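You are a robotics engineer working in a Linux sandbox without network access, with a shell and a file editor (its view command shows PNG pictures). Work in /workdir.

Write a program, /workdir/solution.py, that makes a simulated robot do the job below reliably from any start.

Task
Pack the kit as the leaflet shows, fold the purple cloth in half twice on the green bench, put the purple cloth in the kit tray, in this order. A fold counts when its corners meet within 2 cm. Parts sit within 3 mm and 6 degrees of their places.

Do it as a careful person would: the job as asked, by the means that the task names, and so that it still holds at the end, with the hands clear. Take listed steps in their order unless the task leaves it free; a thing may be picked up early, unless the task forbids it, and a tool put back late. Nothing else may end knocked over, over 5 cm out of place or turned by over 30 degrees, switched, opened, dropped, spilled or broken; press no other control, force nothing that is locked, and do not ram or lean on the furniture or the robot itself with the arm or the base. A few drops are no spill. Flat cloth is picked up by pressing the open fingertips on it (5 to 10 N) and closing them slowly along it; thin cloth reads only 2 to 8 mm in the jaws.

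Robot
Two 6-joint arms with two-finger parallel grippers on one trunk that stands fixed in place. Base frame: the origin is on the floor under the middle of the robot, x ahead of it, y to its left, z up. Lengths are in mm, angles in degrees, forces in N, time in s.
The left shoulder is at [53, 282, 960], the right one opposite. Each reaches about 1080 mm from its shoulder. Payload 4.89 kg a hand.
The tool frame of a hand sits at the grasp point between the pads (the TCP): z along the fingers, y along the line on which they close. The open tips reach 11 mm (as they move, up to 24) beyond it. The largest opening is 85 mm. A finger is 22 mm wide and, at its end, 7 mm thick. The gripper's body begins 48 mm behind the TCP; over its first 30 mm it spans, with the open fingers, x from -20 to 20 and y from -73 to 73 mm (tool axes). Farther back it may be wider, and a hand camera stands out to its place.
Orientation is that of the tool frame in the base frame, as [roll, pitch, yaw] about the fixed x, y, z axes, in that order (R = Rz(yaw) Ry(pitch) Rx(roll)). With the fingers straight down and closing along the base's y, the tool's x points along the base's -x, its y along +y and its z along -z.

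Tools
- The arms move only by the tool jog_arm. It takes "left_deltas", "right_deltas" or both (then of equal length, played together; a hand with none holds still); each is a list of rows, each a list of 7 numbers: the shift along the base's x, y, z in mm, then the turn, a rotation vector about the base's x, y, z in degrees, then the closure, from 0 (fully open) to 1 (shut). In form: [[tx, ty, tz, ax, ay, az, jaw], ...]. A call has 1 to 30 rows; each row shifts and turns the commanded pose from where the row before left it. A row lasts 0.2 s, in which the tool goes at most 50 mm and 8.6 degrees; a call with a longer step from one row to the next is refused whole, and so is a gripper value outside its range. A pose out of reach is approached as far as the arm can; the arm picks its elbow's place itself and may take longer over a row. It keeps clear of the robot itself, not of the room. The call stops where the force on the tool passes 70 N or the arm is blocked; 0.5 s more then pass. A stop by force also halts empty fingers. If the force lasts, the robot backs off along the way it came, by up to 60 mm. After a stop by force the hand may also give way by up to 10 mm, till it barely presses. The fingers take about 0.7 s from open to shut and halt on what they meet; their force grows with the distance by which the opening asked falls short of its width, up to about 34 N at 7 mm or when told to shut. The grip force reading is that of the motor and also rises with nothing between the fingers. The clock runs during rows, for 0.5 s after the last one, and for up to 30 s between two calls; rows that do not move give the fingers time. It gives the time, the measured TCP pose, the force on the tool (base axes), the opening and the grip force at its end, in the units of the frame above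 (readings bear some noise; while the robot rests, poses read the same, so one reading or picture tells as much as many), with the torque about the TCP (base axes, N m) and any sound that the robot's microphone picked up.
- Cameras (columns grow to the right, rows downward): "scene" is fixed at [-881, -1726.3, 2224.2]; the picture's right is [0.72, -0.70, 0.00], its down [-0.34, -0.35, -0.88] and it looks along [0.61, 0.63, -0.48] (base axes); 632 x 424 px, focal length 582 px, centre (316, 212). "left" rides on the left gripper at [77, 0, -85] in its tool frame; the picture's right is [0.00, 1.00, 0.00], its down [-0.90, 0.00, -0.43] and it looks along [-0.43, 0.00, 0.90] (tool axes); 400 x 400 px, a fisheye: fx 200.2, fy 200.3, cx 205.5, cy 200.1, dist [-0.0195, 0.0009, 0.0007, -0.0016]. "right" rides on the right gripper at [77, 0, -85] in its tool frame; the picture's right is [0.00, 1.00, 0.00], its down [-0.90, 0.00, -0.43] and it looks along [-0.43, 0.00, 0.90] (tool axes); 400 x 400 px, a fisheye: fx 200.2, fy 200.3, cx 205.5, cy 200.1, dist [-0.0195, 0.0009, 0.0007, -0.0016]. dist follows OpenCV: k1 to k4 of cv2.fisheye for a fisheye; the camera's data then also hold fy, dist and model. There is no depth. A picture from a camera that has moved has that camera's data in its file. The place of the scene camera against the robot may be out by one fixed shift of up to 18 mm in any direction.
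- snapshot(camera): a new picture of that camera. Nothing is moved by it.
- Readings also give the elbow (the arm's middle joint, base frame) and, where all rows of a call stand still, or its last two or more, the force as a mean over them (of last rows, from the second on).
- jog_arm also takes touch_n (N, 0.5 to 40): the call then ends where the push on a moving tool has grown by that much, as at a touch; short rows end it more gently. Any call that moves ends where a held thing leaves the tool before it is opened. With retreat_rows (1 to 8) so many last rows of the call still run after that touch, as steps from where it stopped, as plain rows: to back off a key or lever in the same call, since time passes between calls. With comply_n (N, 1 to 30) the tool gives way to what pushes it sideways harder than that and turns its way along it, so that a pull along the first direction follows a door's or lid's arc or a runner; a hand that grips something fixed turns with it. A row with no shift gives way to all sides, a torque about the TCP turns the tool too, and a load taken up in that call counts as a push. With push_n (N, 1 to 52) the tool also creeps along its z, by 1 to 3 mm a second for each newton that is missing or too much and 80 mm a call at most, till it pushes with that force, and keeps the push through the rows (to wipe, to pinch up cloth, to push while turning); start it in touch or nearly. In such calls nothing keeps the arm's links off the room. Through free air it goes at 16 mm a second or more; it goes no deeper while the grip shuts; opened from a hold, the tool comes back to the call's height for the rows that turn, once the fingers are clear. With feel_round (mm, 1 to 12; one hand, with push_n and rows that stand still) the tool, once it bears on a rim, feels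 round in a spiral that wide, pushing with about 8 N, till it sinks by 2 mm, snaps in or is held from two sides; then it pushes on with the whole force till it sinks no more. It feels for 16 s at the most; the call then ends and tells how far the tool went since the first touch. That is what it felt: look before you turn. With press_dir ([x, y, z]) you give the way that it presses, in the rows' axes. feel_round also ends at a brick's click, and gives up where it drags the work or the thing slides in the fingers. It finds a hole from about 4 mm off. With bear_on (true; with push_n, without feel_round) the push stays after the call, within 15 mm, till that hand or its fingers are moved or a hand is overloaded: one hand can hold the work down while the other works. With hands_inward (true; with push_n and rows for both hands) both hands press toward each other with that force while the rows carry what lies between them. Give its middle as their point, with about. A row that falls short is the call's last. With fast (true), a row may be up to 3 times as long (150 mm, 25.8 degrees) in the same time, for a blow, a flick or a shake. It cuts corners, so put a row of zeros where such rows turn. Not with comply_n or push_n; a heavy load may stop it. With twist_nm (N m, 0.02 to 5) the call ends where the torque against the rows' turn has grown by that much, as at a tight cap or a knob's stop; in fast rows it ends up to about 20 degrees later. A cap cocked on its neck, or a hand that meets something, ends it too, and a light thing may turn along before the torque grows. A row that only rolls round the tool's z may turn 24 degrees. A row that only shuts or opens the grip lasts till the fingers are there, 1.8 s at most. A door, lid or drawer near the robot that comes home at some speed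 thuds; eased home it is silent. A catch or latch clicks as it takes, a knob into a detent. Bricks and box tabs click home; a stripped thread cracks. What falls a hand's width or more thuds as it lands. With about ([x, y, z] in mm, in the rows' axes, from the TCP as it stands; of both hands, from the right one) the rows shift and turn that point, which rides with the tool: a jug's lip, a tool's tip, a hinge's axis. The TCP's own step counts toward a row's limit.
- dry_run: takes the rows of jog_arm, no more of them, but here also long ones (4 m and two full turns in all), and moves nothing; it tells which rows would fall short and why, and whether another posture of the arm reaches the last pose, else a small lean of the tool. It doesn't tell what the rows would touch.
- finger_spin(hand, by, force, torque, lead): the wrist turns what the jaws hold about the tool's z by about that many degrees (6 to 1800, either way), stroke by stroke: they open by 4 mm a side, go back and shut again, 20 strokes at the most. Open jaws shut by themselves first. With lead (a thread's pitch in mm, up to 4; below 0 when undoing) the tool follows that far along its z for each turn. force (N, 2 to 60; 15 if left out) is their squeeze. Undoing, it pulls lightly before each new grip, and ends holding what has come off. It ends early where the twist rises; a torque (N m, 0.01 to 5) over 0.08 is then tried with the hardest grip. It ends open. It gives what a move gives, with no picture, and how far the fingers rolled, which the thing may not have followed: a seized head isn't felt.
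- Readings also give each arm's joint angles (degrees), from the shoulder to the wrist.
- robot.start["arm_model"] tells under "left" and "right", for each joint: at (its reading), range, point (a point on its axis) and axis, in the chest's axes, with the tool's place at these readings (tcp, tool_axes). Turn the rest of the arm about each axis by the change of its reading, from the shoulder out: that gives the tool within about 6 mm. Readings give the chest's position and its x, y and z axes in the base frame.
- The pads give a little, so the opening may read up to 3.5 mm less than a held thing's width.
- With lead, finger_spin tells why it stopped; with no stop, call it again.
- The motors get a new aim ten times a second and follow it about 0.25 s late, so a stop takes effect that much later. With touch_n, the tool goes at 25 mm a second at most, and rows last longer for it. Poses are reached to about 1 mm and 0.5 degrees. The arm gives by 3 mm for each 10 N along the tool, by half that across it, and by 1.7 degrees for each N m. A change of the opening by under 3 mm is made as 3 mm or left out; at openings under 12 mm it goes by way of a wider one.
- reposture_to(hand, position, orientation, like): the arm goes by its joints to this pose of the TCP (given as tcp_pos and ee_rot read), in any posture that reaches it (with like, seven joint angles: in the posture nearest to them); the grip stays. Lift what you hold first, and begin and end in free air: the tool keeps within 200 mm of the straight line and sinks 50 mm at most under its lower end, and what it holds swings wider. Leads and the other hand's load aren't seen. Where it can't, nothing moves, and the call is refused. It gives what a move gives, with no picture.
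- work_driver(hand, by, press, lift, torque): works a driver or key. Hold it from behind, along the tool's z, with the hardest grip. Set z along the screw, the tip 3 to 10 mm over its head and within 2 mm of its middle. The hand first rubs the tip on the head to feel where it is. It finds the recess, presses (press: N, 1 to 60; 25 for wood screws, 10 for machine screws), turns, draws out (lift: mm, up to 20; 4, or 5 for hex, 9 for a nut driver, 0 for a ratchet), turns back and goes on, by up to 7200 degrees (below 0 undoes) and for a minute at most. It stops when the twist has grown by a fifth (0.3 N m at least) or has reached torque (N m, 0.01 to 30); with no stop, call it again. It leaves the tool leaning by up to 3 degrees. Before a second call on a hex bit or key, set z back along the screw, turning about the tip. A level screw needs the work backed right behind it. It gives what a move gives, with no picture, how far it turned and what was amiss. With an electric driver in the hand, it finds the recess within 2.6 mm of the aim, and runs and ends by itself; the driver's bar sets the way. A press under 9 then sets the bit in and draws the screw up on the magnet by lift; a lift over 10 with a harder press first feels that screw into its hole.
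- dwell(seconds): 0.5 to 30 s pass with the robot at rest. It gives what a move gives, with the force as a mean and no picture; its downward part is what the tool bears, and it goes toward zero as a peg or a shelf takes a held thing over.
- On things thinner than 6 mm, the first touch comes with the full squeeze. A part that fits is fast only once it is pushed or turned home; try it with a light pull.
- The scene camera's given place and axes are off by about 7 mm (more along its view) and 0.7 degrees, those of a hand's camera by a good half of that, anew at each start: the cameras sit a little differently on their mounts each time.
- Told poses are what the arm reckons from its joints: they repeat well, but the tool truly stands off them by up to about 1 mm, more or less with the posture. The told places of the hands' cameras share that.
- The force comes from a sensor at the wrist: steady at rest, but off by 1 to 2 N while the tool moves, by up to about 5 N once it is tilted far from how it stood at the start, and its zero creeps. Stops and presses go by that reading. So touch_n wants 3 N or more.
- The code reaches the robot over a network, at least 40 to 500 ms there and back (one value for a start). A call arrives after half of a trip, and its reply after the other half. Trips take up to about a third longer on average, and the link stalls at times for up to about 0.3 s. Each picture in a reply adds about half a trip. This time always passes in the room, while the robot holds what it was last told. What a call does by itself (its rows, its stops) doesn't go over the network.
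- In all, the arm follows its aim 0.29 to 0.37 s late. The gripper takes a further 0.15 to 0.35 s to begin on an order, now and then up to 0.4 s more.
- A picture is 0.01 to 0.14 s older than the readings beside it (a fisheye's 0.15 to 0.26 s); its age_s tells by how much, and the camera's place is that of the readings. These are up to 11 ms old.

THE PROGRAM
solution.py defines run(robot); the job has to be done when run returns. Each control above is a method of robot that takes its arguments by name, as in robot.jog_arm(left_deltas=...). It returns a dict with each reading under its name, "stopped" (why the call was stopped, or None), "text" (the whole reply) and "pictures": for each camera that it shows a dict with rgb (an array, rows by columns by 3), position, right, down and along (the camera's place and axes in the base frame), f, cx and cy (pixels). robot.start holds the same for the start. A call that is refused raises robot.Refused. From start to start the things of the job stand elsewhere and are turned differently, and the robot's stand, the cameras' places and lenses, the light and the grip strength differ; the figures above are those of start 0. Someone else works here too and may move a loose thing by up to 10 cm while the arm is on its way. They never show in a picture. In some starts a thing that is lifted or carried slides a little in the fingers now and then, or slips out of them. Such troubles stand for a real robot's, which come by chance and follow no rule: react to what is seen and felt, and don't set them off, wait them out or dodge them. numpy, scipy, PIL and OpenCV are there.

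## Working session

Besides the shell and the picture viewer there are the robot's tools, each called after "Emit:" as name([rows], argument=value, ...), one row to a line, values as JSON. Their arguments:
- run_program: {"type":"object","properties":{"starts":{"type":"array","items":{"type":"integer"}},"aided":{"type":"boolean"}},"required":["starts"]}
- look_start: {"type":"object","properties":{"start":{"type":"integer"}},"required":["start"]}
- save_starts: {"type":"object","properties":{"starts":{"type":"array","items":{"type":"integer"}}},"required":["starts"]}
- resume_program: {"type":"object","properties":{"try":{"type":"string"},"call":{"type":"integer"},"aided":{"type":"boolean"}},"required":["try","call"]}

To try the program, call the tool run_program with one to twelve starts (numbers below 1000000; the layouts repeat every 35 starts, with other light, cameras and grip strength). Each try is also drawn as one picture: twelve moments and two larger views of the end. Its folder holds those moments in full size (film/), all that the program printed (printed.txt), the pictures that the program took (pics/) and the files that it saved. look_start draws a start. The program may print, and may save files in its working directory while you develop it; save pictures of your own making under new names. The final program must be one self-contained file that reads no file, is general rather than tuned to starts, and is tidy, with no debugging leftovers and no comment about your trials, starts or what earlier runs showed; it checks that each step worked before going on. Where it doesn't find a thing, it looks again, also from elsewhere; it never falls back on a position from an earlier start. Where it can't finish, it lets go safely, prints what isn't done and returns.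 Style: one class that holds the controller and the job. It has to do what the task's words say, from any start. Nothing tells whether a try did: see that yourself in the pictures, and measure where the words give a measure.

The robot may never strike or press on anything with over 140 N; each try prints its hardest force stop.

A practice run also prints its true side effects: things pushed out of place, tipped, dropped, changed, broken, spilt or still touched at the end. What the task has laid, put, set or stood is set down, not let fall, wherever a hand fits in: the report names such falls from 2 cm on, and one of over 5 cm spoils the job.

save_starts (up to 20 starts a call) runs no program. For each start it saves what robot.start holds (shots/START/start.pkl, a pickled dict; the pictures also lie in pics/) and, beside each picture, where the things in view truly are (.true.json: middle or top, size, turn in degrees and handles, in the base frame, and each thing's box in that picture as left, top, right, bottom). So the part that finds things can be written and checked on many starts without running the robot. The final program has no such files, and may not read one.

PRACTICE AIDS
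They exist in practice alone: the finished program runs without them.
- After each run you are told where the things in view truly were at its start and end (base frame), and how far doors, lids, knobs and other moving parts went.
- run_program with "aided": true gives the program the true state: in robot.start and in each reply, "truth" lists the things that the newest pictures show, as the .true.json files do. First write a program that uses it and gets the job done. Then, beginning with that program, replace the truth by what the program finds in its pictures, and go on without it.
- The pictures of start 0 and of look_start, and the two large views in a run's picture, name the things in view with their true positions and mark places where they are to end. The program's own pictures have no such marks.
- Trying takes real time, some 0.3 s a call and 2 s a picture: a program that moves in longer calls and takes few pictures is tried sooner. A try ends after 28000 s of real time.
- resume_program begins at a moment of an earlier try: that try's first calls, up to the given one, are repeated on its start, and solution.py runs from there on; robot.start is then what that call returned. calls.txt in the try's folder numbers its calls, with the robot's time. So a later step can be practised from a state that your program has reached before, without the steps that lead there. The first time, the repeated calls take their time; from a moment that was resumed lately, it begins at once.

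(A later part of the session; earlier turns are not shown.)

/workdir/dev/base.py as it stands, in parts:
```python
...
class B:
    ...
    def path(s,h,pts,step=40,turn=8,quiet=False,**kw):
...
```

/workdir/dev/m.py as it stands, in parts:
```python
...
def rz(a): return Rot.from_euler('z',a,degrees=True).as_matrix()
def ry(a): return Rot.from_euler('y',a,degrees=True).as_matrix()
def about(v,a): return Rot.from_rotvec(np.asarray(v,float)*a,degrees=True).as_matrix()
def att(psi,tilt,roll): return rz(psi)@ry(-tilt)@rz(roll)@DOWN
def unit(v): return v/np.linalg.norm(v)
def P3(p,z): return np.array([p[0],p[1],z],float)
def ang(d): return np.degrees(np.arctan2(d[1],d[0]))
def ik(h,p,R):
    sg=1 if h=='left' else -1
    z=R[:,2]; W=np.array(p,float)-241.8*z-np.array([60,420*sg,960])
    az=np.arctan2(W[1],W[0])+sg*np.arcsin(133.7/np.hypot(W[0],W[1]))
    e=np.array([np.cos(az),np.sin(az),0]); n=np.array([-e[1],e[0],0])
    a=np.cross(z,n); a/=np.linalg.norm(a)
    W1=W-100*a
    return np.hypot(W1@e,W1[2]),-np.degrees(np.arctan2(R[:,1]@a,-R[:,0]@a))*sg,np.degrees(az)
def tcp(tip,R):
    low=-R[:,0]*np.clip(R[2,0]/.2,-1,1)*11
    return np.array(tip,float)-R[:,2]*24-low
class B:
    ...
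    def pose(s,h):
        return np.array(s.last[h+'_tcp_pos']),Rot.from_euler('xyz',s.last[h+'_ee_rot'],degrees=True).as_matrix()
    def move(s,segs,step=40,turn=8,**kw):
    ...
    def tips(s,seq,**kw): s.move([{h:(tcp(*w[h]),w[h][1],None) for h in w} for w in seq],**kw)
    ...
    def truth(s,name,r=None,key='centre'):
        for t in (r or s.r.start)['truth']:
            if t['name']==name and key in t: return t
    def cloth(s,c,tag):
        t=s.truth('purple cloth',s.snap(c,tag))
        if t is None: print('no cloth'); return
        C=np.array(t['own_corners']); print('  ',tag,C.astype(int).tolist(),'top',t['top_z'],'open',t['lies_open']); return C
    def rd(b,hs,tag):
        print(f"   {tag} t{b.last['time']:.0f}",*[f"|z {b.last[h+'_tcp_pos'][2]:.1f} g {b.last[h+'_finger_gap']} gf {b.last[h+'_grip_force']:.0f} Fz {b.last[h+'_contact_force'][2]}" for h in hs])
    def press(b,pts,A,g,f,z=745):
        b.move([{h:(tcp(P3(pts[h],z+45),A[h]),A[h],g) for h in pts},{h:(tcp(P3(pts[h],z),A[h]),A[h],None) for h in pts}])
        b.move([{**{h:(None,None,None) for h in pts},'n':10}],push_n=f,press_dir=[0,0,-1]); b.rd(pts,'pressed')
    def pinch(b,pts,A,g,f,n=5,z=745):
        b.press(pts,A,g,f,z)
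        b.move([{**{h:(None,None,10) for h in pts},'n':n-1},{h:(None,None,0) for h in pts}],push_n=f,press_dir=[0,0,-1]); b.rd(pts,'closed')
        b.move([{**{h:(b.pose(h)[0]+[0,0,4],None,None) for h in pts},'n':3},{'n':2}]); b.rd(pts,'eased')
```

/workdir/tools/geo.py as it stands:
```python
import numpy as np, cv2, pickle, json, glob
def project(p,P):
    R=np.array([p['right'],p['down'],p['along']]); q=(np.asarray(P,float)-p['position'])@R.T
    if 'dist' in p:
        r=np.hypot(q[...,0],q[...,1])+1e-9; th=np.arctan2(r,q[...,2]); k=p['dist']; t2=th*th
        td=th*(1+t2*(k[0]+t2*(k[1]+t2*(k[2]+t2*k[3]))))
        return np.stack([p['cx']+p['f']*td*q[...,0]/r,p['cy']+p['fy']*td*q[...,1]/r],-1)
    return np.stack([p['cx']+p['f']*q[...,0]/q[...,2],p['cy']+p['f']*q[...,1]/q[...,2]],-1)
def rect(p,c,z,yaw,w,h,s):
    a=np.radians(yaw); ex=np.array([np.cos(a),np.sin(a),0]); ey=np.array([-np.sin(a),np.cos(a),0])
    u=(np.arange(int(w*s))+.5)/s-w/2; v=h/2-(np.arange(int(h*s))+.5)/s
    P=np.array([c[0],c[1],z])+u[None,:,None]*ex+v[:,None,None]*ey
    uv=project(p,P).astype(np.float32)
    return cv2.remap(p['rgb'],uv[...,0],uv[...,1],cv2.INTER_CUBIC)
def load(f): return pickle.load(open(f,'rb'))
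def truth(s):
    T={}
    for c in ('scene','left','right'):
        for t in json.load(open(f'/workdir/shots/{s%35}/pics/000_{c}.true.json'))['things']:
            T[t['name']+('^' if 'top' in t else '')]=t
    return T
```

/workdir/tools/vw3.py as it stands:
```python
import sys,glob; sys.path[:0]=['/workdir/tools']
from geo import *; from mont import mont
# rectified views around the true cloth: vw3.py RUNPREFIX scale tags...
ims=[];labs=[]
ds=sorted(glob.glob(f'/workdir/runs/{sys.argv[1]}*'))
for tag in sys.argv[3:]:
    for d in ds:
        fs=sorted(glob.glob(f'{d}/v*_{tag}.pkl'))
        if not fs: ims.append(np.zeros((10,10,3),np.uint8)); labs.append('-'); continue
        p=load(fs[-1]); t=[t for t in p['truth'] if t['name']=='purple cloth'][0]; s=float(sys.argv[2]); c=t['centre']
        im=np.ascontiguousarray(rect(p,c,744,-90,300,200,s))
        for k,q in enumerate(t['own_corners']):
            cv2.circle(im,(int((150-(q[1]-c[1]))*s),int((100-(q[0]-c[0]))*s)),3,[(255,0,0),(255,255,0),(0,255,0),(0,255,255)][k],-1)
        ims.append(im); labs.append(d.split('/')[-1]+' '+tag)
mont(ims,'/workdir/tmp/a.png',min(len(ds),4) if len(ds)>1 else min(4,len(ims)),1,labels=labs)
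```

Emit:
run_program(starts=[15,12,24], aided=true)

```text
start 15: the program ran to its end; ended at 70 s after 28 calls; force stops 0; side effects: none; picture: runs/018_start15/film.png
truly, at the start (base frame, mm): kit tray middle [786.0, 93.0, 769.0], turned -96.0 degrees; short black spool middle [821.0, -85.0, 766.0], turned -88.0 degrees; short red spool middle [838.0, -143.0, 766.0], turned -128.0 degrees; short teal spool middle [864.0, -218.0, 766.0], turned -126.0 degrees; short purple spool middle [752.0, -92.0, 766.0], turned 22.0 degrees; short white spool middle [763.0, -200.0, 766.0], turned -75.0 degrees; yellow bead tube middle [888.0, -75.0, 768.0], turned -151.0 degrees; pink bead tube middle [704.0, -178.0, 768.0], turned 28.0 degrees; blue bead tube middle [669.0, -292.0, 768.0], turned 60.0 degrees; orange bead tube middle [683.0, -82.0, 768.0], turned 161.0 degrees; green bead tube middle [795.0, -254.0, 768.0], turned 145.0 degrees; purple cloth middle [808.0, 392.0, 741.0], its own corners [[674.0, 534.0, 741.0], [666.0, 274.0, 741.0], [929.0, 259.0, 741.0], [938.0, 517.0, 741.0]], 100% lying open; green bench top [875.0, 310.0, 740.0], turned -90.0 degrees; kit tray top [727.0, 99.0, 745.0], turned -96.0 degrees; class kit leaflet middle [1053.0, -50.0, 873.0], turned -90.0 degrees
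truly, at the end (base frame, mm): kit tray middle [786.0, 93.0, 769.0], turned -96.0 degrees; short black spool middle [821.0, -85.0, 766.0], turned -88.0 degrees; short red spool middle [838.0, -143.0, 766.0], turned -128.0 degrees; short teal spool middle [864.0, -218.0, 766.0], turned -126.0 degrees; short purple spool middle [752.0, -92.0, 766.0], turned 22.0 degrees; short white spool middle [763.0, -200.0, 766.0], turned -75.0 degrees; yellow bead tube middle [888.0, -75.0, 768.0], turned -151.0 degrees; pink bead tube middle [704.0, -178.0, 768.0], turned 28.0 degrees; orange bead tube middle [683.0, -82.0, 768.0], turned 161.0 degrees; green bead tube middle [795.0, -254.0, 768.0], turned 145.0 degrees; purple cloth middle [817.0, 471.0, 750.0], its own corners [[815.0, 435.0, 742.0], [803.0, 421.0, 758.0], [766.0, 408.0, 741.0], [834.0, 449.0, 741.0]], 29% lying open; green bench top [875.0, 310.0, 740.0], turned -90.0 degrees; kit tray top [727.0, 99.0, 745.0], turned -96.0 degrees
   lean 12 24 yaw -2 y 295
   pressed t12 |z 764.6 g 40.9 gf 1 Fz 8.4 |z 763.7 g 40.9 gf 1 Fz 8.0
   closed t19 |z 766.6 g 2.4 gf 16 Fz 9.2 |z 765.4 g 2.1 gf 22 Fz 7.4
   eased t21 |z 766.9 g 2.4 gf 16 Fz 1.2 |z 765.5 g 2.1 gf 22 Fz 3.6
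   lift t23 |z 815.4 g 2.4 gf 16 Fz 0.5 |z 814.0 g 2.1 gf 23 Fz -0.6
   up t26 |z 1026.4 g 2.4 gf 15 Fz 0.0 |z 1026.6 g 2.1 gf 22 Fz -1.1
   hang [[601, 523, 1005], [606, 287, 991], [618, 309, 786], [656, 529, 800]] top 1020.0 open 0.15
   apex [[735, 524, 855], [741, 287, 841], [672, 302, 741], [697, 521, 741]] top 871.0 open 0.36
REACH ['right hand out of reach, approached as far as the arm can']
   laid [[763, 529, 832], [738, 293, 821], [675, 302, 741], [697, 522, 741]] top 849.0 open 0.4
REACH ['right hand out of reach, approached as far as the arm can']
   f1 [[794, 527, 749], [747, 296, 742], [676, 302, 741], [697, 523, 741]] top 770.0 open 0.54
   pressed t47 |z 763.3 g 44.4 gf 2 Fz 9.0
   closed t55 |z 765.4 g 2.1 gf 12 Fz 8.7
   eased t56 |z 766.1 g 2.1 gf 12 Fz 1.9
   up t59 |z 909.1 g 2.1 gf 12 Fz 0.5
   hang2 [[809, 431, 776], [773, 383, 797], [768, 412, 741], [802, 444, 748]] top 898.0 open 0.17
   f2 [[815, 435, 742], [803, 421, 758], [766, 408, 741], [834, 449, 741]] top 782.0 open 0.29

start 12: the program ran to its end; ended at 64 s after 28 calls; force stops 0; side effects: none; picture: runs/018_start12/film.png
truly, at the start (base frame, mm): kit tray middle [835.0, 112.0, 769.0], turned -92.0 degrees; short black spool middle [750.0, -233.0, 766.0], turned 18.0 degrees; short red spool middle [928.0, -169.0, 766.0], turned -122.0 degrees; short teal spool middle [708.0, -45.0, 766.0], turned 86.0 degrees; short purple spool middle [872.0, -255.0, 766.0], turned -27.0 degrees; short white spool middle [798.0, -87.0, 766.0], turned -110.0 degrees; yellow bead tube middle [697.0, -111.0, 768.0], turned -39.0 degrees; pink bead tube middle [820.0, -145.0, 768.0], turned -135.0 degrees; blue bead tube middle [691.0, -239.0, 768.0], turned 149.0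 degrees; orange bead tube middle [956.0, -106.0, 768.0], turned -80.0 degrees; green bead tube middle [748.0, -137.0, 768.0], turned 0.0 degrees; purple cloth middle [848.0, 364.0, 741.0], its own corners [[701.0, 492.0, 741.0], [717.0, 233.0, 741.0], [981.0, 244.0, 741.0], [965.0, 502.0, 741.0]], 100% lying open; green bench top [925.0, 310.0, 740.0], turned -90.0 degrees; kit tray top [776.0, 114.0, 745.0], turned -92.0 degrees
truly, at the end (base frame, mm): kit tray middle [835.0, 112.0, 769.0], turned -92.0 degrees; short black spool middle [750.0, -233.0, 766.0], turned 18.0 degrees; short red spool middle [928.0, -169.0, 766.0], turned -122.0 degrees; short teal spool middle [708.0, -45.0, 766.0], turned 86.0 degrees; short purple spool middle [872.0, -255.0, 766.0], turned -27.0 degrees; short white spool middle [798.0, -87.0, 766.0], turned -110.0 degrees; yellow bead tube middle [697.0, -111.0, 768.0], turned -39.0 degrees; pink bead tube middle [820.0, -145.0, 768.0], turned -135.0 degrees; blue bead tube middle [691.0, -239.0, 768.0], turned 149.0 degrees; orange bead tube middle [956.0, -106.0, 768.0], turned -80.0 degrees; green bead tube middle [748.0, -137.0, 768.0], turned 0.0 degrees; purple cloth middle [835.0, 484.0, 751.0], its own corners [[822.0, 486.0, 744.0], [835.0, 422.0, 740.0], [808.0, 389.0, 743.0], [797.0, 505.0, 741.0]], 26% lying open; green bench top [925.0, 310.0, 740.0], turned -90.0 degrees; kit tray top [776.0, 114.0, 745.0], turned -92.0 degrees
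   lean 16 38 yaw 4 y 312
   pressed t10 |z 765.1 g 40.0 gf 1 Fz 6.9 |z 764.4 g 40.0 gf 1 Fz 8.3
   closed t18 |z 767.1 g 2.8 gf 10 Fz 6.7 |z 765.7 g 2.0 gf 9 Fz 8.2
   eased t19 |z 767.7 g 2.0 gf 7 Fz 1.2 |z 766.1 g 2.0 gf 9 Fz 3.1
   lift t21 |z 815.2 g 2.0 gf 6 Fz -0.8 |z 814.8 g 2.0 gf 8 Fz 0.7
   up t25 |z 1026.8 g 2.0 gf 6 Fz 0.2 |z 1025.7 g 2.0 gf 7 Fz 0.9
   hang [[663, 537, 981], [653, 290, 987], [700, 282, 788], [708, 538, 798]] top 1014.0 open 0.18
   apex [[798, 538, 831], [789, 290, 837], [736, 288, 743], [715, 535, 741]] top 866.0 open 0.42
REACH ['right hand out of reach, approached as far as the arm can']
   laid [[795, 535, 815], [795, 289, 828], [736, 288, 743], [715, 536, 741]] top 854.0 open 0.43
REACH ['right hand out of reach, approached as far as the arm can']
   f1 [[813, 525, 741], [803, 291, 741], [736, 287, 743], [715, 536, 741]] top 777.0 open 0.54
   pressed t43 |z 763.5 g 44.0 gf 1 Fz 9.9
   closed t50 |z 765.8 g 2.8 gf 21 Fz 9.1
   eased t52 |z 766.3 g 2.8 gf 21 Fz 1.9
   up t55 |z 908.6 g 2.8 gf 21 Fz -0.6
   hang2 [[843, 427, 796], [832, 409, 761], [797, 338, 741], [798, 465, 741]] top 905.0 open 0.17
   f2 [[822, 486, 744], [835, 422, 740], [808, 389, 743], [797, 505, 741]] top 775.0 open 0.26

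start 24: the program ran to its end; ended at 60 s after 28 calls; force stops 0; side effects: none; picture: runs/018_start24/film.png
truly, at the start (base frame, mm): kit tray middle [782.0, 113.0, 769.0], turned -91.0 degrees; short black spool middle [760.0, -217.0, 766.0], turned 50.0 degrees; short red spool middle [899.0, -223.0, 766.0], turned -30.0 degrees; short teal spool middle [866.0, -53.0, 766.0], turned -95.0 degrees; short purple spool middle [820.0, -243.0, 766.0], turned 166.0 degrees; short white spool middle [658.0, -46.0, 766.0], turned -44.0 degrees; yellow bead tube middle [775.0, -115.0, 768.0], turned -23.0 degrees; pink bead tube middle [676.0, -141.0, 768.0], turned 113.0 degrees; blue bead tube middle [845.0, -139.0, 768.0], turned 167.0 degrees; orange bead tube middle [690.0, -222.0, 768.0], turned -56.0 degrees; green bead tube middle [681.0, -292.0, 768.0], turned 74.0 degrees; purple cloth middle [793.0, 403.0, 741.0], its own corners [[615.0, 482.0, 741.0], [708.0, 239.0, 741.0], [955.0, 329.0, 741.0], [864.0, 570.0, 741.0]], 100% lying open; green bench top [875.0, 310.0, 740.0], turned -90.0 degrees; kit tray top [723.0, 114.0, 745.0], turned -91.0 degrees
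truly, at the end (base frame, mm): kit tray middle [782.0, 113.0, 769.0], turned -91.0 degrees; short black spool middle [760.0, -217.0, 766.0], turned 50.0 degrees; short red spool middle [899.0, -223.0, 766.0], turned -30.0 degrees; short teal spool middle [866.0, -53.0, 766.0], turned -95.0 degrees; short purple spool middle [820.0, -243.0, 766.0], turned 166.0 degrees; short white spool middle [658.0, -46.0, 766.0], turned -44.0 degrees; yellow bead tube middle [775.0, -115.0, 768.0], turned -23.0 degrees; pink bead tube middle [676.0, -141.0, 768.0], turned 113.0 degrees; blue bead tube middle [845.0, -139.0, 768.0], turned 167.0 degrees; orange bead tube middle [690.0, -222.0, 768.0], turned -56.0 degrees; purple cloth middle [746.0, 466.0, 750.0], its own corners [[692.0, 473.0, 744.0], [668.0, 469.0, 751.0], [745.0, 321.0, 742.0], [719.0, 545.0, 741.0]], 30% lying open; green bench top [875.0, 310.0, 740.0], turned -90.0 degrees; kit tray top [723.0, 114.0, 745.0], turned -91.0 degrees
   lean 12 26 yaw 21 y 304
   pressed t10 |z 765.4 g 33.4 gf 1 Fz 8.0 |z 765.6 g 35.0 gf 0 Fz 7.9
   closed t18 |z 766.7 g 1.9 gf 11 Fz 8.3 |z 766.6 g 1.9 gf 8 Fz 8.9
   eased t19 |z 766.9 g 1.9 gf 11 Fz 0.5 |z 766.7 g 1.9 gf 8 Fz 3.0
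   lift t21 |z 814.3 g 1.9 gf 11 Fz -0.3 |z 813.5 g 1.9 gf 8 Fz -0.4
   up t24 |z 1027.6 g 1.9 gf 11 Fz -1.5 |z 1026.4 g 1.5 gf 8 Fz -0.3
   hang [[608, 538, 996], [602, 296, 1006], [605, 304, 765], [647, 551, 788]] top 1010.0 open 0.14
   apex [[743, 538, 844], [738, 296, 856], [626, 304, 741], [682, 557, 741]] top 858.0 open 0.56
   laid [[689, 551, 749], [630, 317, 756], [622, 305, 741], [682, 557, 741]] top 758.0 open 0.54
   f1 [[686, 556, 742], [629, 317, 748], [622, 306, 741], [682, 557, 741]] top 757.0 open 0.55
   pressed t43 |z 763.0 g 44.8 gf 0 Fz 8.2
   closed t47 |z 765.7 g 9.5 gf 20 Fz 8.9
   eased t49 |z 765.8 g 9.5 gf 20 Fz 3.1
   up t52 |z 907.7 g 9.5 gf 20 Fz 0.3
   hang2 [[675, 435, 770], [657, 423, 800], [683, 305, 741], [715, 537, 741]] top 905.0 open 0.29
   f2 [[692, 473, 744], [668, 469, 751], [745, 321, 742], [719, 545, 741]] top 782.0 open 0.3
```

```bash
cd /workdir; python tools/vw3.py 018 1.3 f1 f2
```

```text
(no output)
```

View /workdir/tmp/a.png

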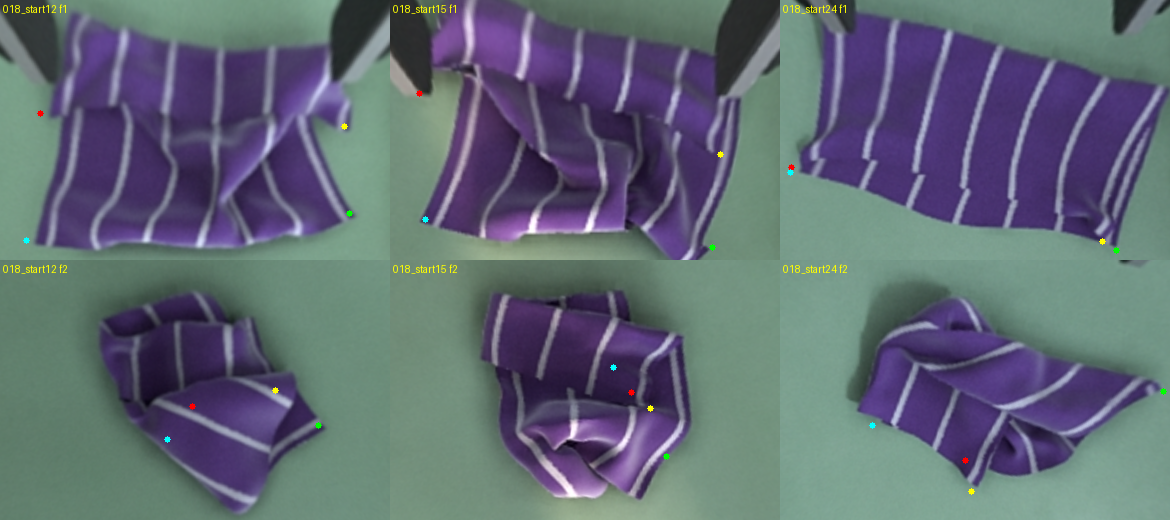

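```bash
cd /workdir; python - <<'E'
s=open('dev/m.py').read()
s=s.replace("""    def rd(b,hs,tag):
""","""    def rd(b,hs,tag):
        if tag in ('pressed','closed','eased','lift') and (tag!='pressed' or min(b.last[h+'_contact_force'][2] for h in hs)>5): return
""")
s=s.replace("b.move([{**{h:(None,None,10) for h in pts},'n':n-1},{h:(None,None,0) for h in pts}],push_n","b.move([{**{h:(None,None,0) for h in pts},'n':n}],push_n").replace("g,f,n=5,z=745","g,f,n=6,z=745")
open('dev/m.py','w').write(s)
E
cat > dev/f1.py <<'E'
def lean(pts,psi,pitch=0):
    for t in range(10,50,2):
        R=ry(-pitch)@att(psi,t,-180)
        if all(ik('right',tcp(p,R),R)[0]<803 for p in pts): break
    return t
def world(b):
    C=np.array(b.truth('purple cloth')['own_corners'])[:,:2]; tr=b.truth('kit tray'); E=b.truth('green bench',key='top')['top'][0]-283
    K=np.array(tr['centre'][:2])+np.array([[145,112],[145,-112],[-145,112],[-145,-112]])@rz(tr['yaw'])[:2,:2].T
    return C,E,K[:,1].max()
def fold1(b,g=40,a=17,s=18,low=25,zend=757,over=8,off=30):
    C,E,wall=world(b)
    NL,NR,FR,FL=C; d=unit(NL-NR); psi=ang(d)
    pts={'left':NL+a*unit(FL-NL)-s*d,'right':NR+a*unit(FR-NR)+s*d}; W=np.linalg.norm(pts['left']-pts['right'])
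    y={'right':wall+25+s}; y['left']=y['right']+W
    t=max(lean([P3(pts['right'],740)],psi),lean([[E+160,y['right'],840],[E+40,y['right'],990]],90,20))
    A={'left':att(psi-180,8,0),'right':att(psi,t,-180)}; A2={'left':att(-90,8,0),'right':att(90,t,-180)}
    b.move([{'right':([620,-150,1000],att(0,0,-60),None),'left':([700,480,920],att(-45,0,0),None)},{'right':([620,50,960],att(60,t,-160),None)},{h:(tcp(P3(pts[h],880),A[h]),A[h],None) for h in H}])
    b.pinch(pts,A,g,8)
    b.tips([{h:(P3(pts[h],790),A[h]) for h in H}],step=15)
    def w(x,z,l): return {h:([E+x,y[h],z-(low if h=='right' else 0)],ry(-l)@A2[h]) for h in H}
    b.tips([w(20,900,0),w(20,1000,10)],step=20); b.rd(H,'up'); b.cloth('left','hang')
    b.tips([w(10,982,10),w(55,957,15),w(160,852,20)],step=15); C=b.cloth('left','apex')[:,:2]
    end={'left':C[3]+[off,-s],'right':C[2]+[off,s]}; m=(end['left']+end['right'])/2; d=unit(end['left']-end['right']); end={'left':m+d*W/2,'right':m-d*W/2}
    b.tips([{h:(P3(end[h]+[x,0],z),ry(-l)@A2[h]) for h in H} for x,z,l in ((60,825,15),(20,795,5),(-over,775,0),(0,zend,0))],step=15); b.cloth('left','laid')
    b.move([{**{h:(None,None,50) for h in H},'n':4}])
    b.move([{h:(b.pose(h)[0]+[0,0,50],None,None) for h in H}],step=15)
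    b.move([{'left':([E+110,(y['left']+y['right'])/2,890],att(0,0,0),85),'right':([600,-50,950],att(60,20,-180),None)}])
    return b.cloth('left','f1')
def drag(b,oh):
    h='left'; C,E,wall=world(b)
    c=C.mean(0); yaw=ang(C[0]+C[3]-C[1]-C[2])-90; c2=np.array([E+132-oh,wall+145])
    p=c+rz(yaw)[:2,:2]@[-60,0]; q=c2+[-60,0]
    b.press({h:p},{h:att(yaw,0,0)},80,7,z=737)
    b.move([{h:(P3(q,b.pose(h)[0][2]),att(0,0,0),None)}],step=12,turn=3,push_n=7,press_dir=[0,0,-1])
    b.move([{h:(P3(q,800),None,None)},{h:(P3(c2+[20,0],900),None,85)}])
    return b.cloth(h,'drag')
def mid1(b,g=40,s=20,dx=(0,0)):
    _,E,wall=world(b); C=drag(b,-4)[:,:2]; d=unit(C[0]+C[3]-C[1]-C[2]); psi=ang(d); n=np.array([d[1],-d[0]])
    pts={'left':(C[0]+C[3])/2-d*(s+2)+n*dx[0],'right':(C[1]+C[2])/2+d*(s-2)+n*dx[1]}
    t=lean([P3(pts['right'],740)],psi)
    A={'left':att(psi-180,8,0),'right':att(psi,t,-180)}
    b.move([{'right':([620,-150,1000],att(0,0,-60),None),'left':([700,480,920],att(-45,0,0),None)},{'right':([620,50,960],att(60,t,-160),None)},{h:(tcp(P3(pts[h],800),A[h]),A[h],None) for h in H}])
    b.pinch(pts,A,g,8)
    def w(dx,z,l): return {h:(P3(pts[h]+n*(20+dx),z),about(P3(d,0),-l)@A[h]) for h in H}
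    b.tips([w(-20,800,8),w(0,885,20)],step=15); b.rd(H,'up'); b.cloth('left','hang')
    b.tips([w(0,858,20),w(-50,836,20),w(-115,772,20),w(-135,750,20)],step=15); b.cloth('left','laid')
    b.move([{**{h:(None,None,30) for h in H},'n':3}])
    b.move([{h:(b.pose(h)[0]+P3(-n*15,10),None,None) for h in H},{h:(b.pose(h)[0]+P3(-n*20,60),None,None) for h in H}],step=15)
    b.move([{'left':(P3([E+110,C[:,1].mean()],890),att(0,0,0),85),'right':([600,-50,950],att(60,20,-180),None)}])
    return b.cloth('left','f1')
def fold2(b,C,side,g=44):
    h='left'; C=C[:,:2]; d=unit(C[0]+C[3]-C[1]-C[2]); n=np.array([d[1],-d[0]]); A=att(ang(n),0,0)
    p=C.mean(0)+n*50*side
    b.pinch({h:p},{h:A},g,9,z=747)
    p=p+n*25
    b.tips([{h:(P3(p,885),A)}],step=15); b.rd([h],'up'); b.cloth(h,'hang2')
    b.tips([{h:(P3(p+d*x,z),A)} for x,z in ((-10,885),(-20,848),(40,826),(110,770),(125,750))],step=15)
    b.move([{h:(None,None,30),'n':3}]); q=b.pose(h)[0]
    b.move([{h:(q+P3(d*15,10),None,None)},{h:(q+P3(d*20,50),None,None)}],step=15)
    b.move([{h:(P3(p+d*70+n*50,880),None,85)}]); return b.cloth(h,'f2')
def layout(b):
    k=tuple(int(v) for v in b.truth('kit tray')['centre'][:2]); return LAY[k]
E
python - <<'E'
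import sys; sys.path[:0]=['tools']
from geo import *
L={tuple(int(v) for v in truth(s)['kit tray']['centre'][:2]):s for s in range(35)}; assert len(L)==35
open('dev/f1.py','a').write('LAY='+repr(L)+'\n')
E
cat > dev/c11.py <<'E'
def run(robot):
    b=B(robot); k=layout(b)
    if k in (15,12,24):
        C=fold1(b,**{15:dict(),12:dict(g=32,a=11,low=15,off=25),24:dict(a=11,zend=762,low=15,off=25)}[k]); fold2(b,C,1)
    else:
        C=mid1(b,**{16:dict(),21:dict(g=50),22:dict(g=32)}[k]); fold2(b,C,-1)
E
cat dev/m.py dev/f1.py dev/c11.py > solution.py
```

```text
(no output)
```

Emit:
run_program(starts=[15,12,24,16,21,22], aided=true)

```text
start 15: the program ran to its end; ended at 65 s after 27 calls; force stops 0; side effects: none; picture: runs/019_start15/film.png
truly, at the start (base frame, mm): kit tray middle [786.0, 93.0, 769.0], turned -96.0 degrees; short black spool middle [821.0, -85.0, 766.0], turned -88.0 degrees; short red spool middle [838.0, -143.0, 766.0], turned -128.0 degrees; short teal spool middle [864.0, -218.0, 766.0], turned -126.0 degrees; short purple spool middle [752.0, -92.0, 766.0], turned 22.0 degrees; short white spool middle [763.0, -200.0, 766.0], turned -75.0 degrees; yellow bead tube middle [888.0, -75.0, 768.0], turned -151.0 degrees; pink bead tube middle [704.0, -178.0, 768.0], turned 28.0 degrees; blue bead tube middle [669.0, -292.0, 768.0], turned 60.0 degrees; orange bead tube middle [683.0, -82.0, 768.0], turned 161.0 degrees; green bead tube middle [795.0, -254.0, 768.0], turned 145.0 degrees; purple cloth middle [808.0, 392.0, 741.0], its own corners [[674.0, 534.0, 741.0], [666.0, 274.0, 741.0], [929.0, 259.0, 741.0], [938.0, 517.0, 741.0]], 100% lying open; green bench top [875.0, 310.0, 740.0], turned -90.0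 degrees; kit tray top [727.0, 99.0, 745.0], turned -96.0 degrees; class kit leaflet middle [1053.0, -50.0, 873.0], turned -90.0 degrees
truly, at the end (base frame, mm): kit tray middle [786.0, 93.0, 769.0], turned -96.0 degrees; short black spool middle [821.0, -85.0, 766.0], turned -88.0 degrees; short red spool middle [838.0, -143.0, 766.0], turned -128.0 degrees; short teal spool middle [864.0, -218.0, 766.0], turned -126.0 degrees; short purple spool middle [752.0, -92.0, 766.0], turned 22.0 degrees; short white spool middle [763.0, -200.0, 766.0], turned -75.0 degrees; yellow bead tube middle [888.0, -75.0, 768.0], turned -151.0 degrees; pink bead tube middle [704.0, -178.0, 768.0], turned 28.0 degrees; orange bead tube middle [683.0, -82.0, 768.0], turned 161.0 degrees; green bead tube middle [795.0, -254.0, 768.0], turned 145.0 degrees; purple cloth middle [697.0, 482.0, 746.0], its own corners [[632.0, 447.0, 741.0], [656.0, 416.0, 741.0], [655.0, 402.0, 741.0], [650.0, 424.0, 741.0]], 28% lying open; green bench top [875.0, 310.0, 740.0], turned -90.0 degrees; kit tray top [727.0, 99.0, 745.0], turned -96.0 degrees
   up t26 |z 1024.5 g 2.1 gf 31 Fz -0.1 |z 999.4 g 1.8 gf 31 Fz -1.1
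   hang [[611, 534, 998], [612, 293, 958], [618, 274, 765], [618, 528, 773]] top 1010.0 open 0.11
   apex [[752, 535, 849], [753, 292, 810], [611, 273, 741], [619, 531, 741]] top 860.0 open 0.63
   laid [[647, 533, 755], [637, 291, 741], [599, 271, 741], [629, 529, 741]] top 768.0 open 0.51
   f1 [[611, 529, 741], [637, 283, 742], [599, 271, 741], [628, 529, 741]] top 763.0 open 0.52
   up t54 |z 909.0 g 2.8 gf 7 Fz 0.9
   hang2 [[635, 446, 793], [673, 394, 782], [654, 382, 758], [645, 415, 776]] top 903.0 open 0.13
   f2 [[632, 447, 741], [656, 416, 741], [655, 402, 741], [650, 424, 741]] top 769.0 open 0.28

start 12: the program ran to its end; ended at 73 s after 27 calls; force stops 0; side effects: none; picture: runs/019_start12/film.png
truly, at the start (base frame, mm): kit tray middle [835.0, 112.0, 769.0], turned -92.0 degrees; short black spool middle [750.0, -233.0, 766.0], turned 18.0 degrees; short red spool middle [928.0, -169.0, 766.0], turned -122.0 degrees; short teal spool middle [708.0, -45.0, 766.0], turned 86.0 degrees; short purple spool middle [872.0, -255.0, 766.0], turned -27.0 degrees; short white spool middle [798.0, -87.0, 766.0], turned -110.0 degrees; yellow bead tube middle [697.0, -111.0, 768.0], turned -39.0 degrees; pink bead tube middle [820.0, -145.0, 768.0], turned -135.0 degrees; blue bead tube middle [691.0, -239.0, 768.0], turned 149.0 degrees; orange bead tube middle [956.0, -106.0, 768.0], turned -80.0 degrees; green bead tube middle [748.0, -137.0, 768.0], turned 0.0 degrees; purple cloth middle [848.0, 364.0, 741.0], its own corners [[701.0, 492.0, 741.0], [717.0, 233.0, 741.0], [981.0, 244.0, 741.0], [965.0, 502.0, 741.0]], 100% lying open; green bench top [925.0, 310.0, 740.0], turned -90.0 degrees; kit tray top [776.0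, 114.0, 745.0], turned -92.0 degrees
truly, at the end (base frame, mm): kit tray middle [835.0, 112.0, 769.0], turned -92.0 degrees; short black spool middle [750.0, -233.0, 766.0], turned 18.0 degrees; short red spool middle [928.0, -169.0, 766.0], turned -122.0 degrees; short teal spool middle [708.0, -45.0, 766.0], turned 86.0 degrees; short purple spool middle [872.0, -255.0, 766.0], turned -27.0 degrees; short white spool middle [798.0, -87.0, 766.0], turned -110.0 degrees; yellow bead tube middle [697.0, -111.0, 768.0], turned -39.0 degrees; pink bead tube middle [820.0, -145.0, 768.0], turned -135.0 degrees; blue bead tube middle [691.0, -239.0, 768.0], turned 149.0 degrees; orange bead tube middle [956.0, -106.0, 768.0], turned -80.0 degrees; green bead tube middle [748.0, -137.0, 768.0], turned 0.0 degrees; purple cloth middle [727.0, 339.0, 749.0], its own corners [[654.0, 253.0, 688.0], [761.0, 310.0, 744.0], [764.0, 330.0, 745.0], [757.0, 365.0, 740.0]], 29% lying open; green bench top [925.0, 310.0, 740.0], turned -90.0 degrees; kit tray top [776.0, 114.0, 745.0], turned -92.0 degrees; class kit leaflet middle [1103.0, -38.0, 873.0], turned -90.0 degrees
STOP stopped in row 3 (left hand): the held thing left the tool; the commanded pose is now the 
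   up t29 |z 1024.3 g 0.0 gf 36 Fz -0.4 |z 1010.9 g 1.6 gf 44 Fz 0.8
   hang [[654, 250, 785], [661, 295, 994], [649, 239, 766], [733, 428, 741]] top 1002.0 open 0.25
   apex [[655, 253, 752], [800, 296, 844], [639, 254, 746], [734, 428, 741]] top 852.0 open 0.36
   laid [[654, 255, 744], [648, 240, 766], [636, 258, 744], [733, 427, 741]] top 779.0 open 0.32
   f1 [[654, 255, 745], [638, 234, 735], [636, 258, 741], [733, 427, 741]] top 779.0 open 0.34
   up t63 |z 908.9 g 2.0 gf 35 Fz -0.3
   hang2 [[712, 241, 741], [731, 236, 834], [714, 242, 855], [756, 329, 741]] top 902.0 open 0.2
   f2 [[654, 253, 688], [761, 310, 744], [764, 330, 745], [757, 365, 740]] top 783.0 open 0.29

start 24: the program ran to its end; ended at 55 s after 27 calls; force stops 0; side effects: none; picture: runs/019_start24/film.png
truly, at the start (base frame, mm): kit tray middle [782.0, 113.0, 769.0], turned -91.0 degrees; short black spool middle [760.0, -217.0, 766.0], turned 50.0 degrees; short red spool middle [899.0, -223.0, 766.0], turned -30.0 degrees; short teal spool middle [866.0, -53.0, 766.0], turned -95.0 degrees; short purple spool middle [820.0, -243.0, 766.0], turned 166.0 degrees; short white spool middle [658.0, -46.0, 766.0], turned -44.0 degrees; yellow bead tube middle [775.0, -115.0, 768.0], turned -23.0 degrees; pink bead tube middle [676.0, -141.0, 768.0], turned 113.0 degrees; blue bead tube middle [845.0, -139.0, 768.0], turned 167.0 degrees; orange bead tube middle [690.0, -222.0, 768.0], turned -56.0 degrees; green bead tube middle [681.0, -292.0, 768.0], turned 74.0 degrees; purple cloth middle [793.0, 403.0, 741.0], its own corners [[615.0, 482.0, 741.0], [708.0, 239.0, 741.0], [955.0, 329.0, 741.0], [864.0, 570.0, 741.0]], 100% lying open; green bench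 top [875.0, 310.0, 740.0], turned -90.0 degrees; kit tray top [723.0, 114.0, 745.0], turned -91.0 degrees
truly, at the end (base frame, mm): kit tray middle [782.0, 113.0, 769.0], turned -91.0 degrees; short black spool middle [760.0, -217.0, 766.0], turned 50.0 degrees; short red spool middle [899.0, -223.0, 766.0], turned -30.0 degrees; short teal spool middle [866.0, -53.0, 766.0], turned -95.0 degrees; short purple spool middle [820.0, -243.0, 766.0], turned 166.0 degrees; short white spool middle [658.0, -46.0, 766.0], turned -44.0 degrees; yellow bead tube middle [775.0, -115.0, 768.0], turned -23.0 degrees; pink bead tube middle [676.0, -141.0, 768.0], turned 113.0 degrees; blue bead tube middle [845.0, -139.0, 768.0], turned 167.0 degrees; orange bead tube middle [690.0, -222.0, 768.0], turned -56.0 degrees; purple cloth middle [695.0, 486.0, 749.0], its own corners [[644.0, 480.0, 750.0], [644.0, 425.0, 748.0], [653.0, 410.0, 744.0], [644.0, 432.0, 741.0]], 26% lying open; green bench top [875.0, 310.0, 740.0], turned -90.0 degrees; kit tray top [723.0, 114.0, 745.0], turned -91.0 degrees
   up t20 |z 1024.5 g 1.9 gf 24 Fz -1.1 |z 1011.1 g 1.9 gf 24 Fz -0.7
   hang [[610, 545, 1000], [605, 295, 978], [623, 275, 779], [612, 531, 770]] top 1011.0 open 0.12
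   apex [[752, 546, 850], [746, 295, 828], [637, 270, 741], [618, 528, 741]] top 861.0 open 0.59
   laid [[641, 529, 762], [654, 280, 757], [627, 268, 741], [628, 527, 741]] top 775.0 open 0.47
   f1 [[605, 519, 741], [647, 284, 741], [627, 268, 741], [628, 526, 741]] top 772.0 open 0.49
   up t46 |z 908.5 g 2.7 gf 8 Fz 0.2
   hang2 [[639, 454, 802], [647, 387, 791], [654, 388, 764], [641, 418, 784]] top 907.0 open 0.15
   f2 [[644, 480, 750], [644, 425, 748], [653, 410, 744], [644, 432, 741]] top 773.0 open 0.26

start 16: the program ran to its end; ended at 67 s after 29 calls; force stops 0; side effects: none; picture: runs/019_start16/film.png
truly, at the start (base frame, mm): kit tray middle [771.0, 57.0, 769.0], turned -93.0 degrees; short black spool middle [679.0, -389.0, 766.0], turned -165.0 degrees; short red spool middle [847.0, -363.0, 766.0], turned -14.0 degrees; short teal spool middle [888.0, -219.0, 766.0], turned 130.0 degrees; short purple spool middle [709.0, -250.0, 766.0], turned -6.0 degrees; short white spool middle [763.0, -189.0, 766.0], turned 174.0 degrees; yellow bead tube middle [875.0, -96.0, 768.0], turned 176.0 degrees; pink bead tube middle [765.0, -124.0, 768.0], turned -41.0 degrees; blue bead tube middle [656.0, -328.0, 768.0], turned 0.0 degrees; orange bead tube middle [819.0, -274.0, 768.0], turned 81.0 degrees; green bead tube middle [653.0, -129.0, 768.0], turned 29.0 degrees; purple cloth middle [777.0, 360.0, 741.0], its own corners [[657.0, 514.0, 741.0], [624.0, 256.0, 741.0], [884.0, 216.0, 741.0], [917.0, 471.0, 741.0]], 100% lying open; green bench top [875.0, 260.0, 740.0], turned -90.0 degrees; kit tray top [712.0, 60.0, 745.0], turned -93.0 degrees; class kit leaflet middle [1053.0, -100.0, 873.0], turned -90.0 degrees
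truly, at the end (base frame, mm): kit tray middle [771.0, 57.0, 769.0], turned -93.0 degrees; short black spool middle [679.0, -389.0, 766.0], turned -165.0 degrees; short red spool middle [847.0, -363.0, 766.0], turned -14.0 degrees; short teal spool middle [888.0, -219.0, 766.0], turned 130.0 degrees; short purple spool middle [709.0, -250.0, 766.0], turned -6.0 degrees; short white spool middle [763.0, -189.0, 766.0], turned 174.0 degrees; yellow bead tube middle [875.0, -96.0, 768.0], turned 176.0 degrees; pink bead tube middle [765.0, -124.0, 768.0], turned -41.0 degrees; blue bead tube middle [656.0, -328.0, 768.0], turned 0.0 degrees; orange bead tube middle [819.0, -274.0, 768.0], turned 81.0 degrees; green bead tube middle [653.0, -129.0, 768.0], turned 29.0 degrees; purple cloth middle [683.0, 438.0, 748.0], its own corners [[742.0, 408.0, 741.0], [750.0, 393.0, 741.0], [756.0, 376.0, 741.0], [748.0, 409.0, 741.0]], 28% lying open; green bench top [875.0, 260.0, 740.0], turned -90.0 degrees; kit tray top [712.0, 60.0, 745.0], turned -93.0 degrees
   drag [[597, 487, 741], [597, 226, 740], [860, 220, 741], [861, 476, 741]] top 745.0 open 1.0
   up t31 |z 906.7 g 1.7 gf 43 Fz 0.8 |z 907.7 g 1.7 gf 43 Fz -1.0
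   hang [[737, 500, 793], [723, 244, 758], [758, 214, 786], [746, 470, 774]] top 898.0 open 0.17
   laid [[687, 503, 741], [726, 245, 741], [718, 216, 741], [724, 474, 741]] top 764.0 open 0.51
   f1 [[687, 501, 741], [725, 243, 741], [718, 212, 741], [722, 470, 741]] top 765.0 open 0.56
   up t57 |z 908.5 g 2.0 gf 43 Fz -0.6
   hang2 [[729, 378, 748], [738, 371, 782], [748, 349, 768], [739, 378, 788]] top 902.0 open 0.12
   f2 [[742, 408, 741], [750, 393, 741], [756, 376, 741], [748, 409, 741]] top 771.0 open 0.28

start 21: the program ran to its end; ended at 64 s after 29 calls; force stops 0; side effects: none; picture: runs/019_start21/film.png
truly, at the start (base frame, mm): kit tray middle [772.0, 56.0, 769.0], turned -94.0 degrees; short black spool middle [687.0, -272.0, 766.0], turned 71.0 degrees; short red spool middle [807.0, -346.0, 766.0], turned 11.0 degrees; short teal spool middle [834.0, -208.0, 766.0], turned 9.0 degrees; short purple spool middle [638.0, -180.0, 766.0], turned 80.0 degrees; short white spool middle [645.0, -344.0, 766.0], turned -116.0 degrees; yellow bead tube middle [753.0, -266.0, 768.0], turned -42.0 degrees; pink bead tube middle [795.0, -103.0, 768.0], turned -164.0 degrees; blue bead tube middle [888.0, -270.0, 768.0], turned 97.0 degrees; orange bead tube middle [848.0, -114.0, 768.0], turned 116.0 degrees; green bead tube middle [749.0, -113.0, 768.0], turned 20.0 degrees; purple cloth middle [789.0, 372.0, 741.0], its own corners [[635.0, 491.0, 741.0], [666.0, 233.0, 741.0], [929.0, 259.0, 741.0], [898.0, 516.0, 741.0]], 100% lying open; green bench top [875.0, 260.0, 740.0], turned -90.0 degrees; kit tray top [713.0, 61.0, 745.0], turned -94.0 degrees
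truly, at the end (base frame, mm): kit tray middle [772.0, 56.0, 769.0], turned -94.0 degrees; short black spool middle [687.0, -272.0, 766.0], turned 71.0 degrees; short red spool middle [807.0, -346.0, 766.0], turned 11.0 degrees; short teal spool middle [834.0, -208.0, 766.0], turned 9.0 degrees; short purple spool middle [638.0, -180.0, 766.0], turned 80.0 degrees; short white spool middle [645.0, -344.0, 766.0], turned -116.0 degrees; yellow bead tube middle [753.0, -266.0, 768.0], turned -42.0 degrees; pink bead tube middle [795.0, -103.0, 768.0], turned -164.0 degrees; blue bead tube middle [888.0, -270.0, 768.0], turned 97.0 degrees; orange bead tube middle [848.0, -114.0, 768.0], turned 116.0 degrees; green bead tube middle [749.0, -113.0, 768.0], turned 20.0 degrees; purple cloth middle [625.0, 430.0, 746.0], its own corners [[562.0, 356.0, 713.0], [636.0, 367.0, 743.0], [661.0, 355.0, 741.0], [657.0, 423.0, 741.0]], 27% lying open; green bench top [875.0, 260.0, 740.0], turned -90.0 degrees; kit tray top [713.0, 61.0, 745.0], turned -94.0 degrees
   drag [[595, 485, 741], [599, 226, 741], [863, 224, 741], [859, 483, 741]] top 744.0 open 1.0
   up t28 |z 907.2 g 6.6 gf 22 Fz -0.7 |z 907.6 g 2.3 gf 19 Fz -0.8
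   hang [[691, 485, 803], [743, 232, 777], [750, 232, 779], [748, 469, 769]] top 897.0 open 0.21
   laid [[593, 453, 679], [710, 260, 741], [719, 219, 741], [726, 477, 741]] top 764.0 open 0.54
   f1 [[611, 449, 662], [709, 273, 741], [716, 229, 741], [720, 488, 741]] top 766.0 open 0.54
   up t54 |z 909.0 g 2.7 gf 5 Fz -0.5
   hang2 [[607, 314, 750], [649, 358, 775], [667, 364, 760], [690, 374, 740]] top 908.0 open 0.13
   f2 [[562, 356, 713], [636, 367, 743], [661, 355, 741], [657, 423, 741]] top 780.0 open 0.27

start 22: the program ran to its end; ended at 73 s after 29 calls; force stops 0; side effects: none; picture: runs/019_start22/film.png
truly, at the start (base frame, mm): kit tray middle [789.0, 42.0, 769.0], turned -92.0 degrees; short black spool middle [701.0, -171.0, 766.0], turned -118.0 degrees; short red spool middle [790.0, -185.0, 766.0], turned -44.0 degrees; short teal spool middle [885.0, -313.0, 766.0], turned 133.0 degrees; short purple spool middle [740.0, -249.0, 766.0], turned 4.0 degrees; short white spool middle [827.0, -249.0, 766.0], turned 83.0 degrees; yellow bead tube middle [772.0, -314.0, 768.0], turned -156.0 degrees; pink bead tube middle [708.0, -324.0, 768.0], turned -134.0 degrees; blue bead tube middle [913.0, -121.0, 768.0], turned 41.0 degrees; orange bead tube middle [800.0, -116.0, 768.0], turned -177.0 degrees; green bead tube middle [888.0, -185.0, 768.0], turned -43.0 degrees; purple cloth middle [814.0, 339.0, 741.0], its own corners [[677.0, 478.0, 741.0], [675.0, 218.0, 741.0], [938.0, 209.0, 741.0], [942.0, 468.0, 741.0]], 100% lying open; green bench top [875.0, 260.0, 740.0], turned -90.0 degrees; kit tray top [730.0, 44.0, 745.0], turned -92.0 degrees
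truly, at the end (base frame, mm): kit tray middle [789.0, 42.0, 769.0], turned -92.0 degrees; short black spool middle [701.0, -171.0, 766.0], turned -118.0 degrees; short red spool middle [790.0, -185.0, 766.0], turned -44.0 degrees; short teal spool middle [885.0, -313.0, 766.0], turned 133.0 degrees; short purple spool middle [740.0, -249.0, 766.0], turned 4.0 degrees; short white spool middle [827.0, -249.0, 766.0], turned 83.0 degrees; yellow bead tube middle [772.0, -314.0, 768.0], turned -156.0 degrees; pink bead tube middle [708.0, -324.0, 768.0], turned -134.0 degrees; blue bead tube middle [913.0, -121.0, 768.0], turned 41.0 degrees; orange bead tube middle [800.0, -116.0, 768.0], turned -177.0 degrees; green bead tube middle [888.0, -185.0, 768.0], turned -43.0 degrees; purple cloth middle [682.0, 419.0, 747.0], its own corners [[735.0, 361.0, 741.0], [734.0, 371.0, 741.0], [757.0, 352.0, 741.0], [753.0, 395.0, 741.0]], 30% lying open; green bench top [875.0, 260.0, 740.0], turned -90.0 degrees; kit tray top [730.0, 44.0, 745.0], turned -92.0 degrees
   drag [[597, 469, 741], [597, 210, 740], [861, 204, 741], [861, 462, 741]] top 744.0 open 1.0
   up t33 |z 908.4 g 1.6 gf 27 Fz 0.8 |z 907.0 g 2.0 gf 27 Fz -0.4
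   hang [[740, 477, 781], [739, 218, 764], [748, 219, 765], [764, 458, 778]] top 895.0 open 0.14
   laid [[700, 481, 741], [730, 222, 742], [731, 207, 741], [716, 464, 741]] top 762.0 open 0.51
   f1 [[700, 482, 741], [731, 223, 742], [731, 208, 741], [717, 465, 741]] top 761.0 open 0.57
   up t62 |z 907.3 g 2.3 gf 27 Fz -0.4
   hang2 [[735, 355, 761], [743, 351, 768], [748, 345, 762], [740, 364, 781]] top 898.0 open 0.1
   f2 [[735, 361, 741], [734, 371, 741], [757, 352, 741], [753, 395, 741]] top 766.0 open 0.3
```

```bash
cd /workdir; sed -i 's/min(len(ds),4)/min(len(ds),6)/' tools/vw3.py; python tools/vw3.py 019 .95 f1 f2
```

```text
(no output)
```

View /workdir/tmp/a.png

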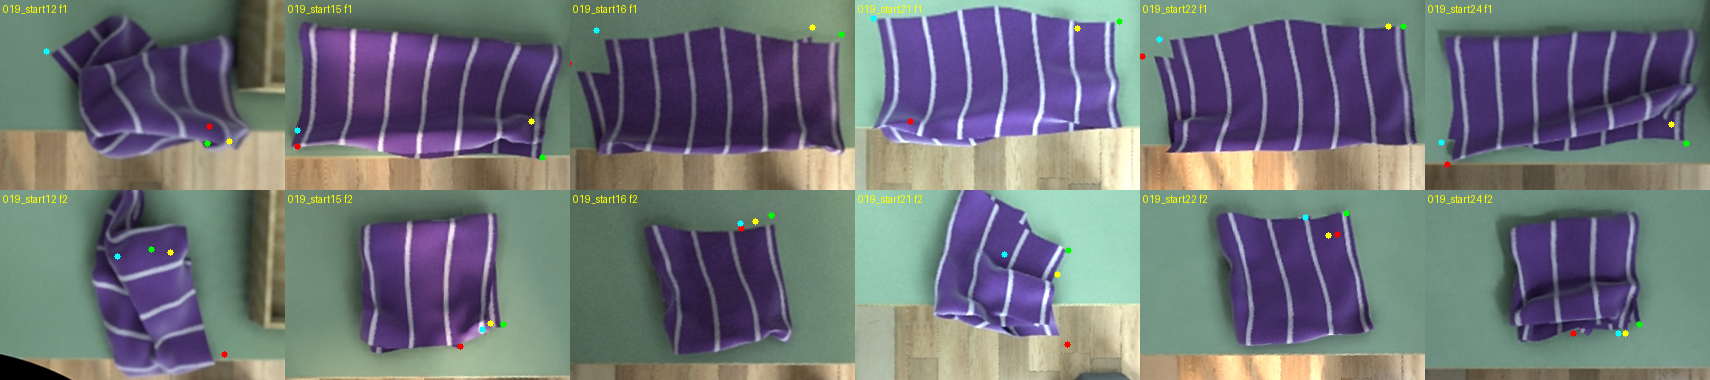

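```bash
cd /workdir; tail -3 runs/014_start15/calls.txt; cat > dev/c12.py <<'E'
def run(robot):
    b=B(robot); h='left'; C=b.cloth(h,'s')[:,:2]; k=C[2]; A=att(0,0,0); d=np.array([0,1.]); n=np.array([1.,0])
    t=b.truth('kit tray'); c=np.array([727.,99]); yaw=-6
    p=k-n*58+d*92
    b.pinch({h:p},{h:A},44,9,z=748); b.rd([h],'got'); b.cloth(h,'got')
    b.tips([{h:(P3(p-d*25,800),A)},{h:(P3(p-d*70,905),A)}],step=12); b.rd([h],'up'); b.cloth(h,'hang3')
    A=att(yaw,0,0); d=A[:2,1]; n=np.array([d[1],-d[0]]); p=c-d*70
    b.tips([{h:(P3(p+d*x,z),A)} for x,z in ((20,905),(-10,870),(0,850),(50,830),(100,780),(115,757))],step=12); b.cloth(h,'laid3')
    b.move([{h:(None,None,30),'n':3}]); q=b.pose(h)[0]
    b.move([{h:(q+P3(d*15,10),None,None)},{h:(q+P3(d*20,50),None,None)}],step=15)
    b.move([{h:(P3(c+n*30,880),None,85)}]); return b.cloth(h,'f3')
E
cat dev/m.py dev/c12.py > solution.py
```

```text
28 67.3 s jog_arm
29 68.8 s jog_arm
30 69.0 s snapshot
```

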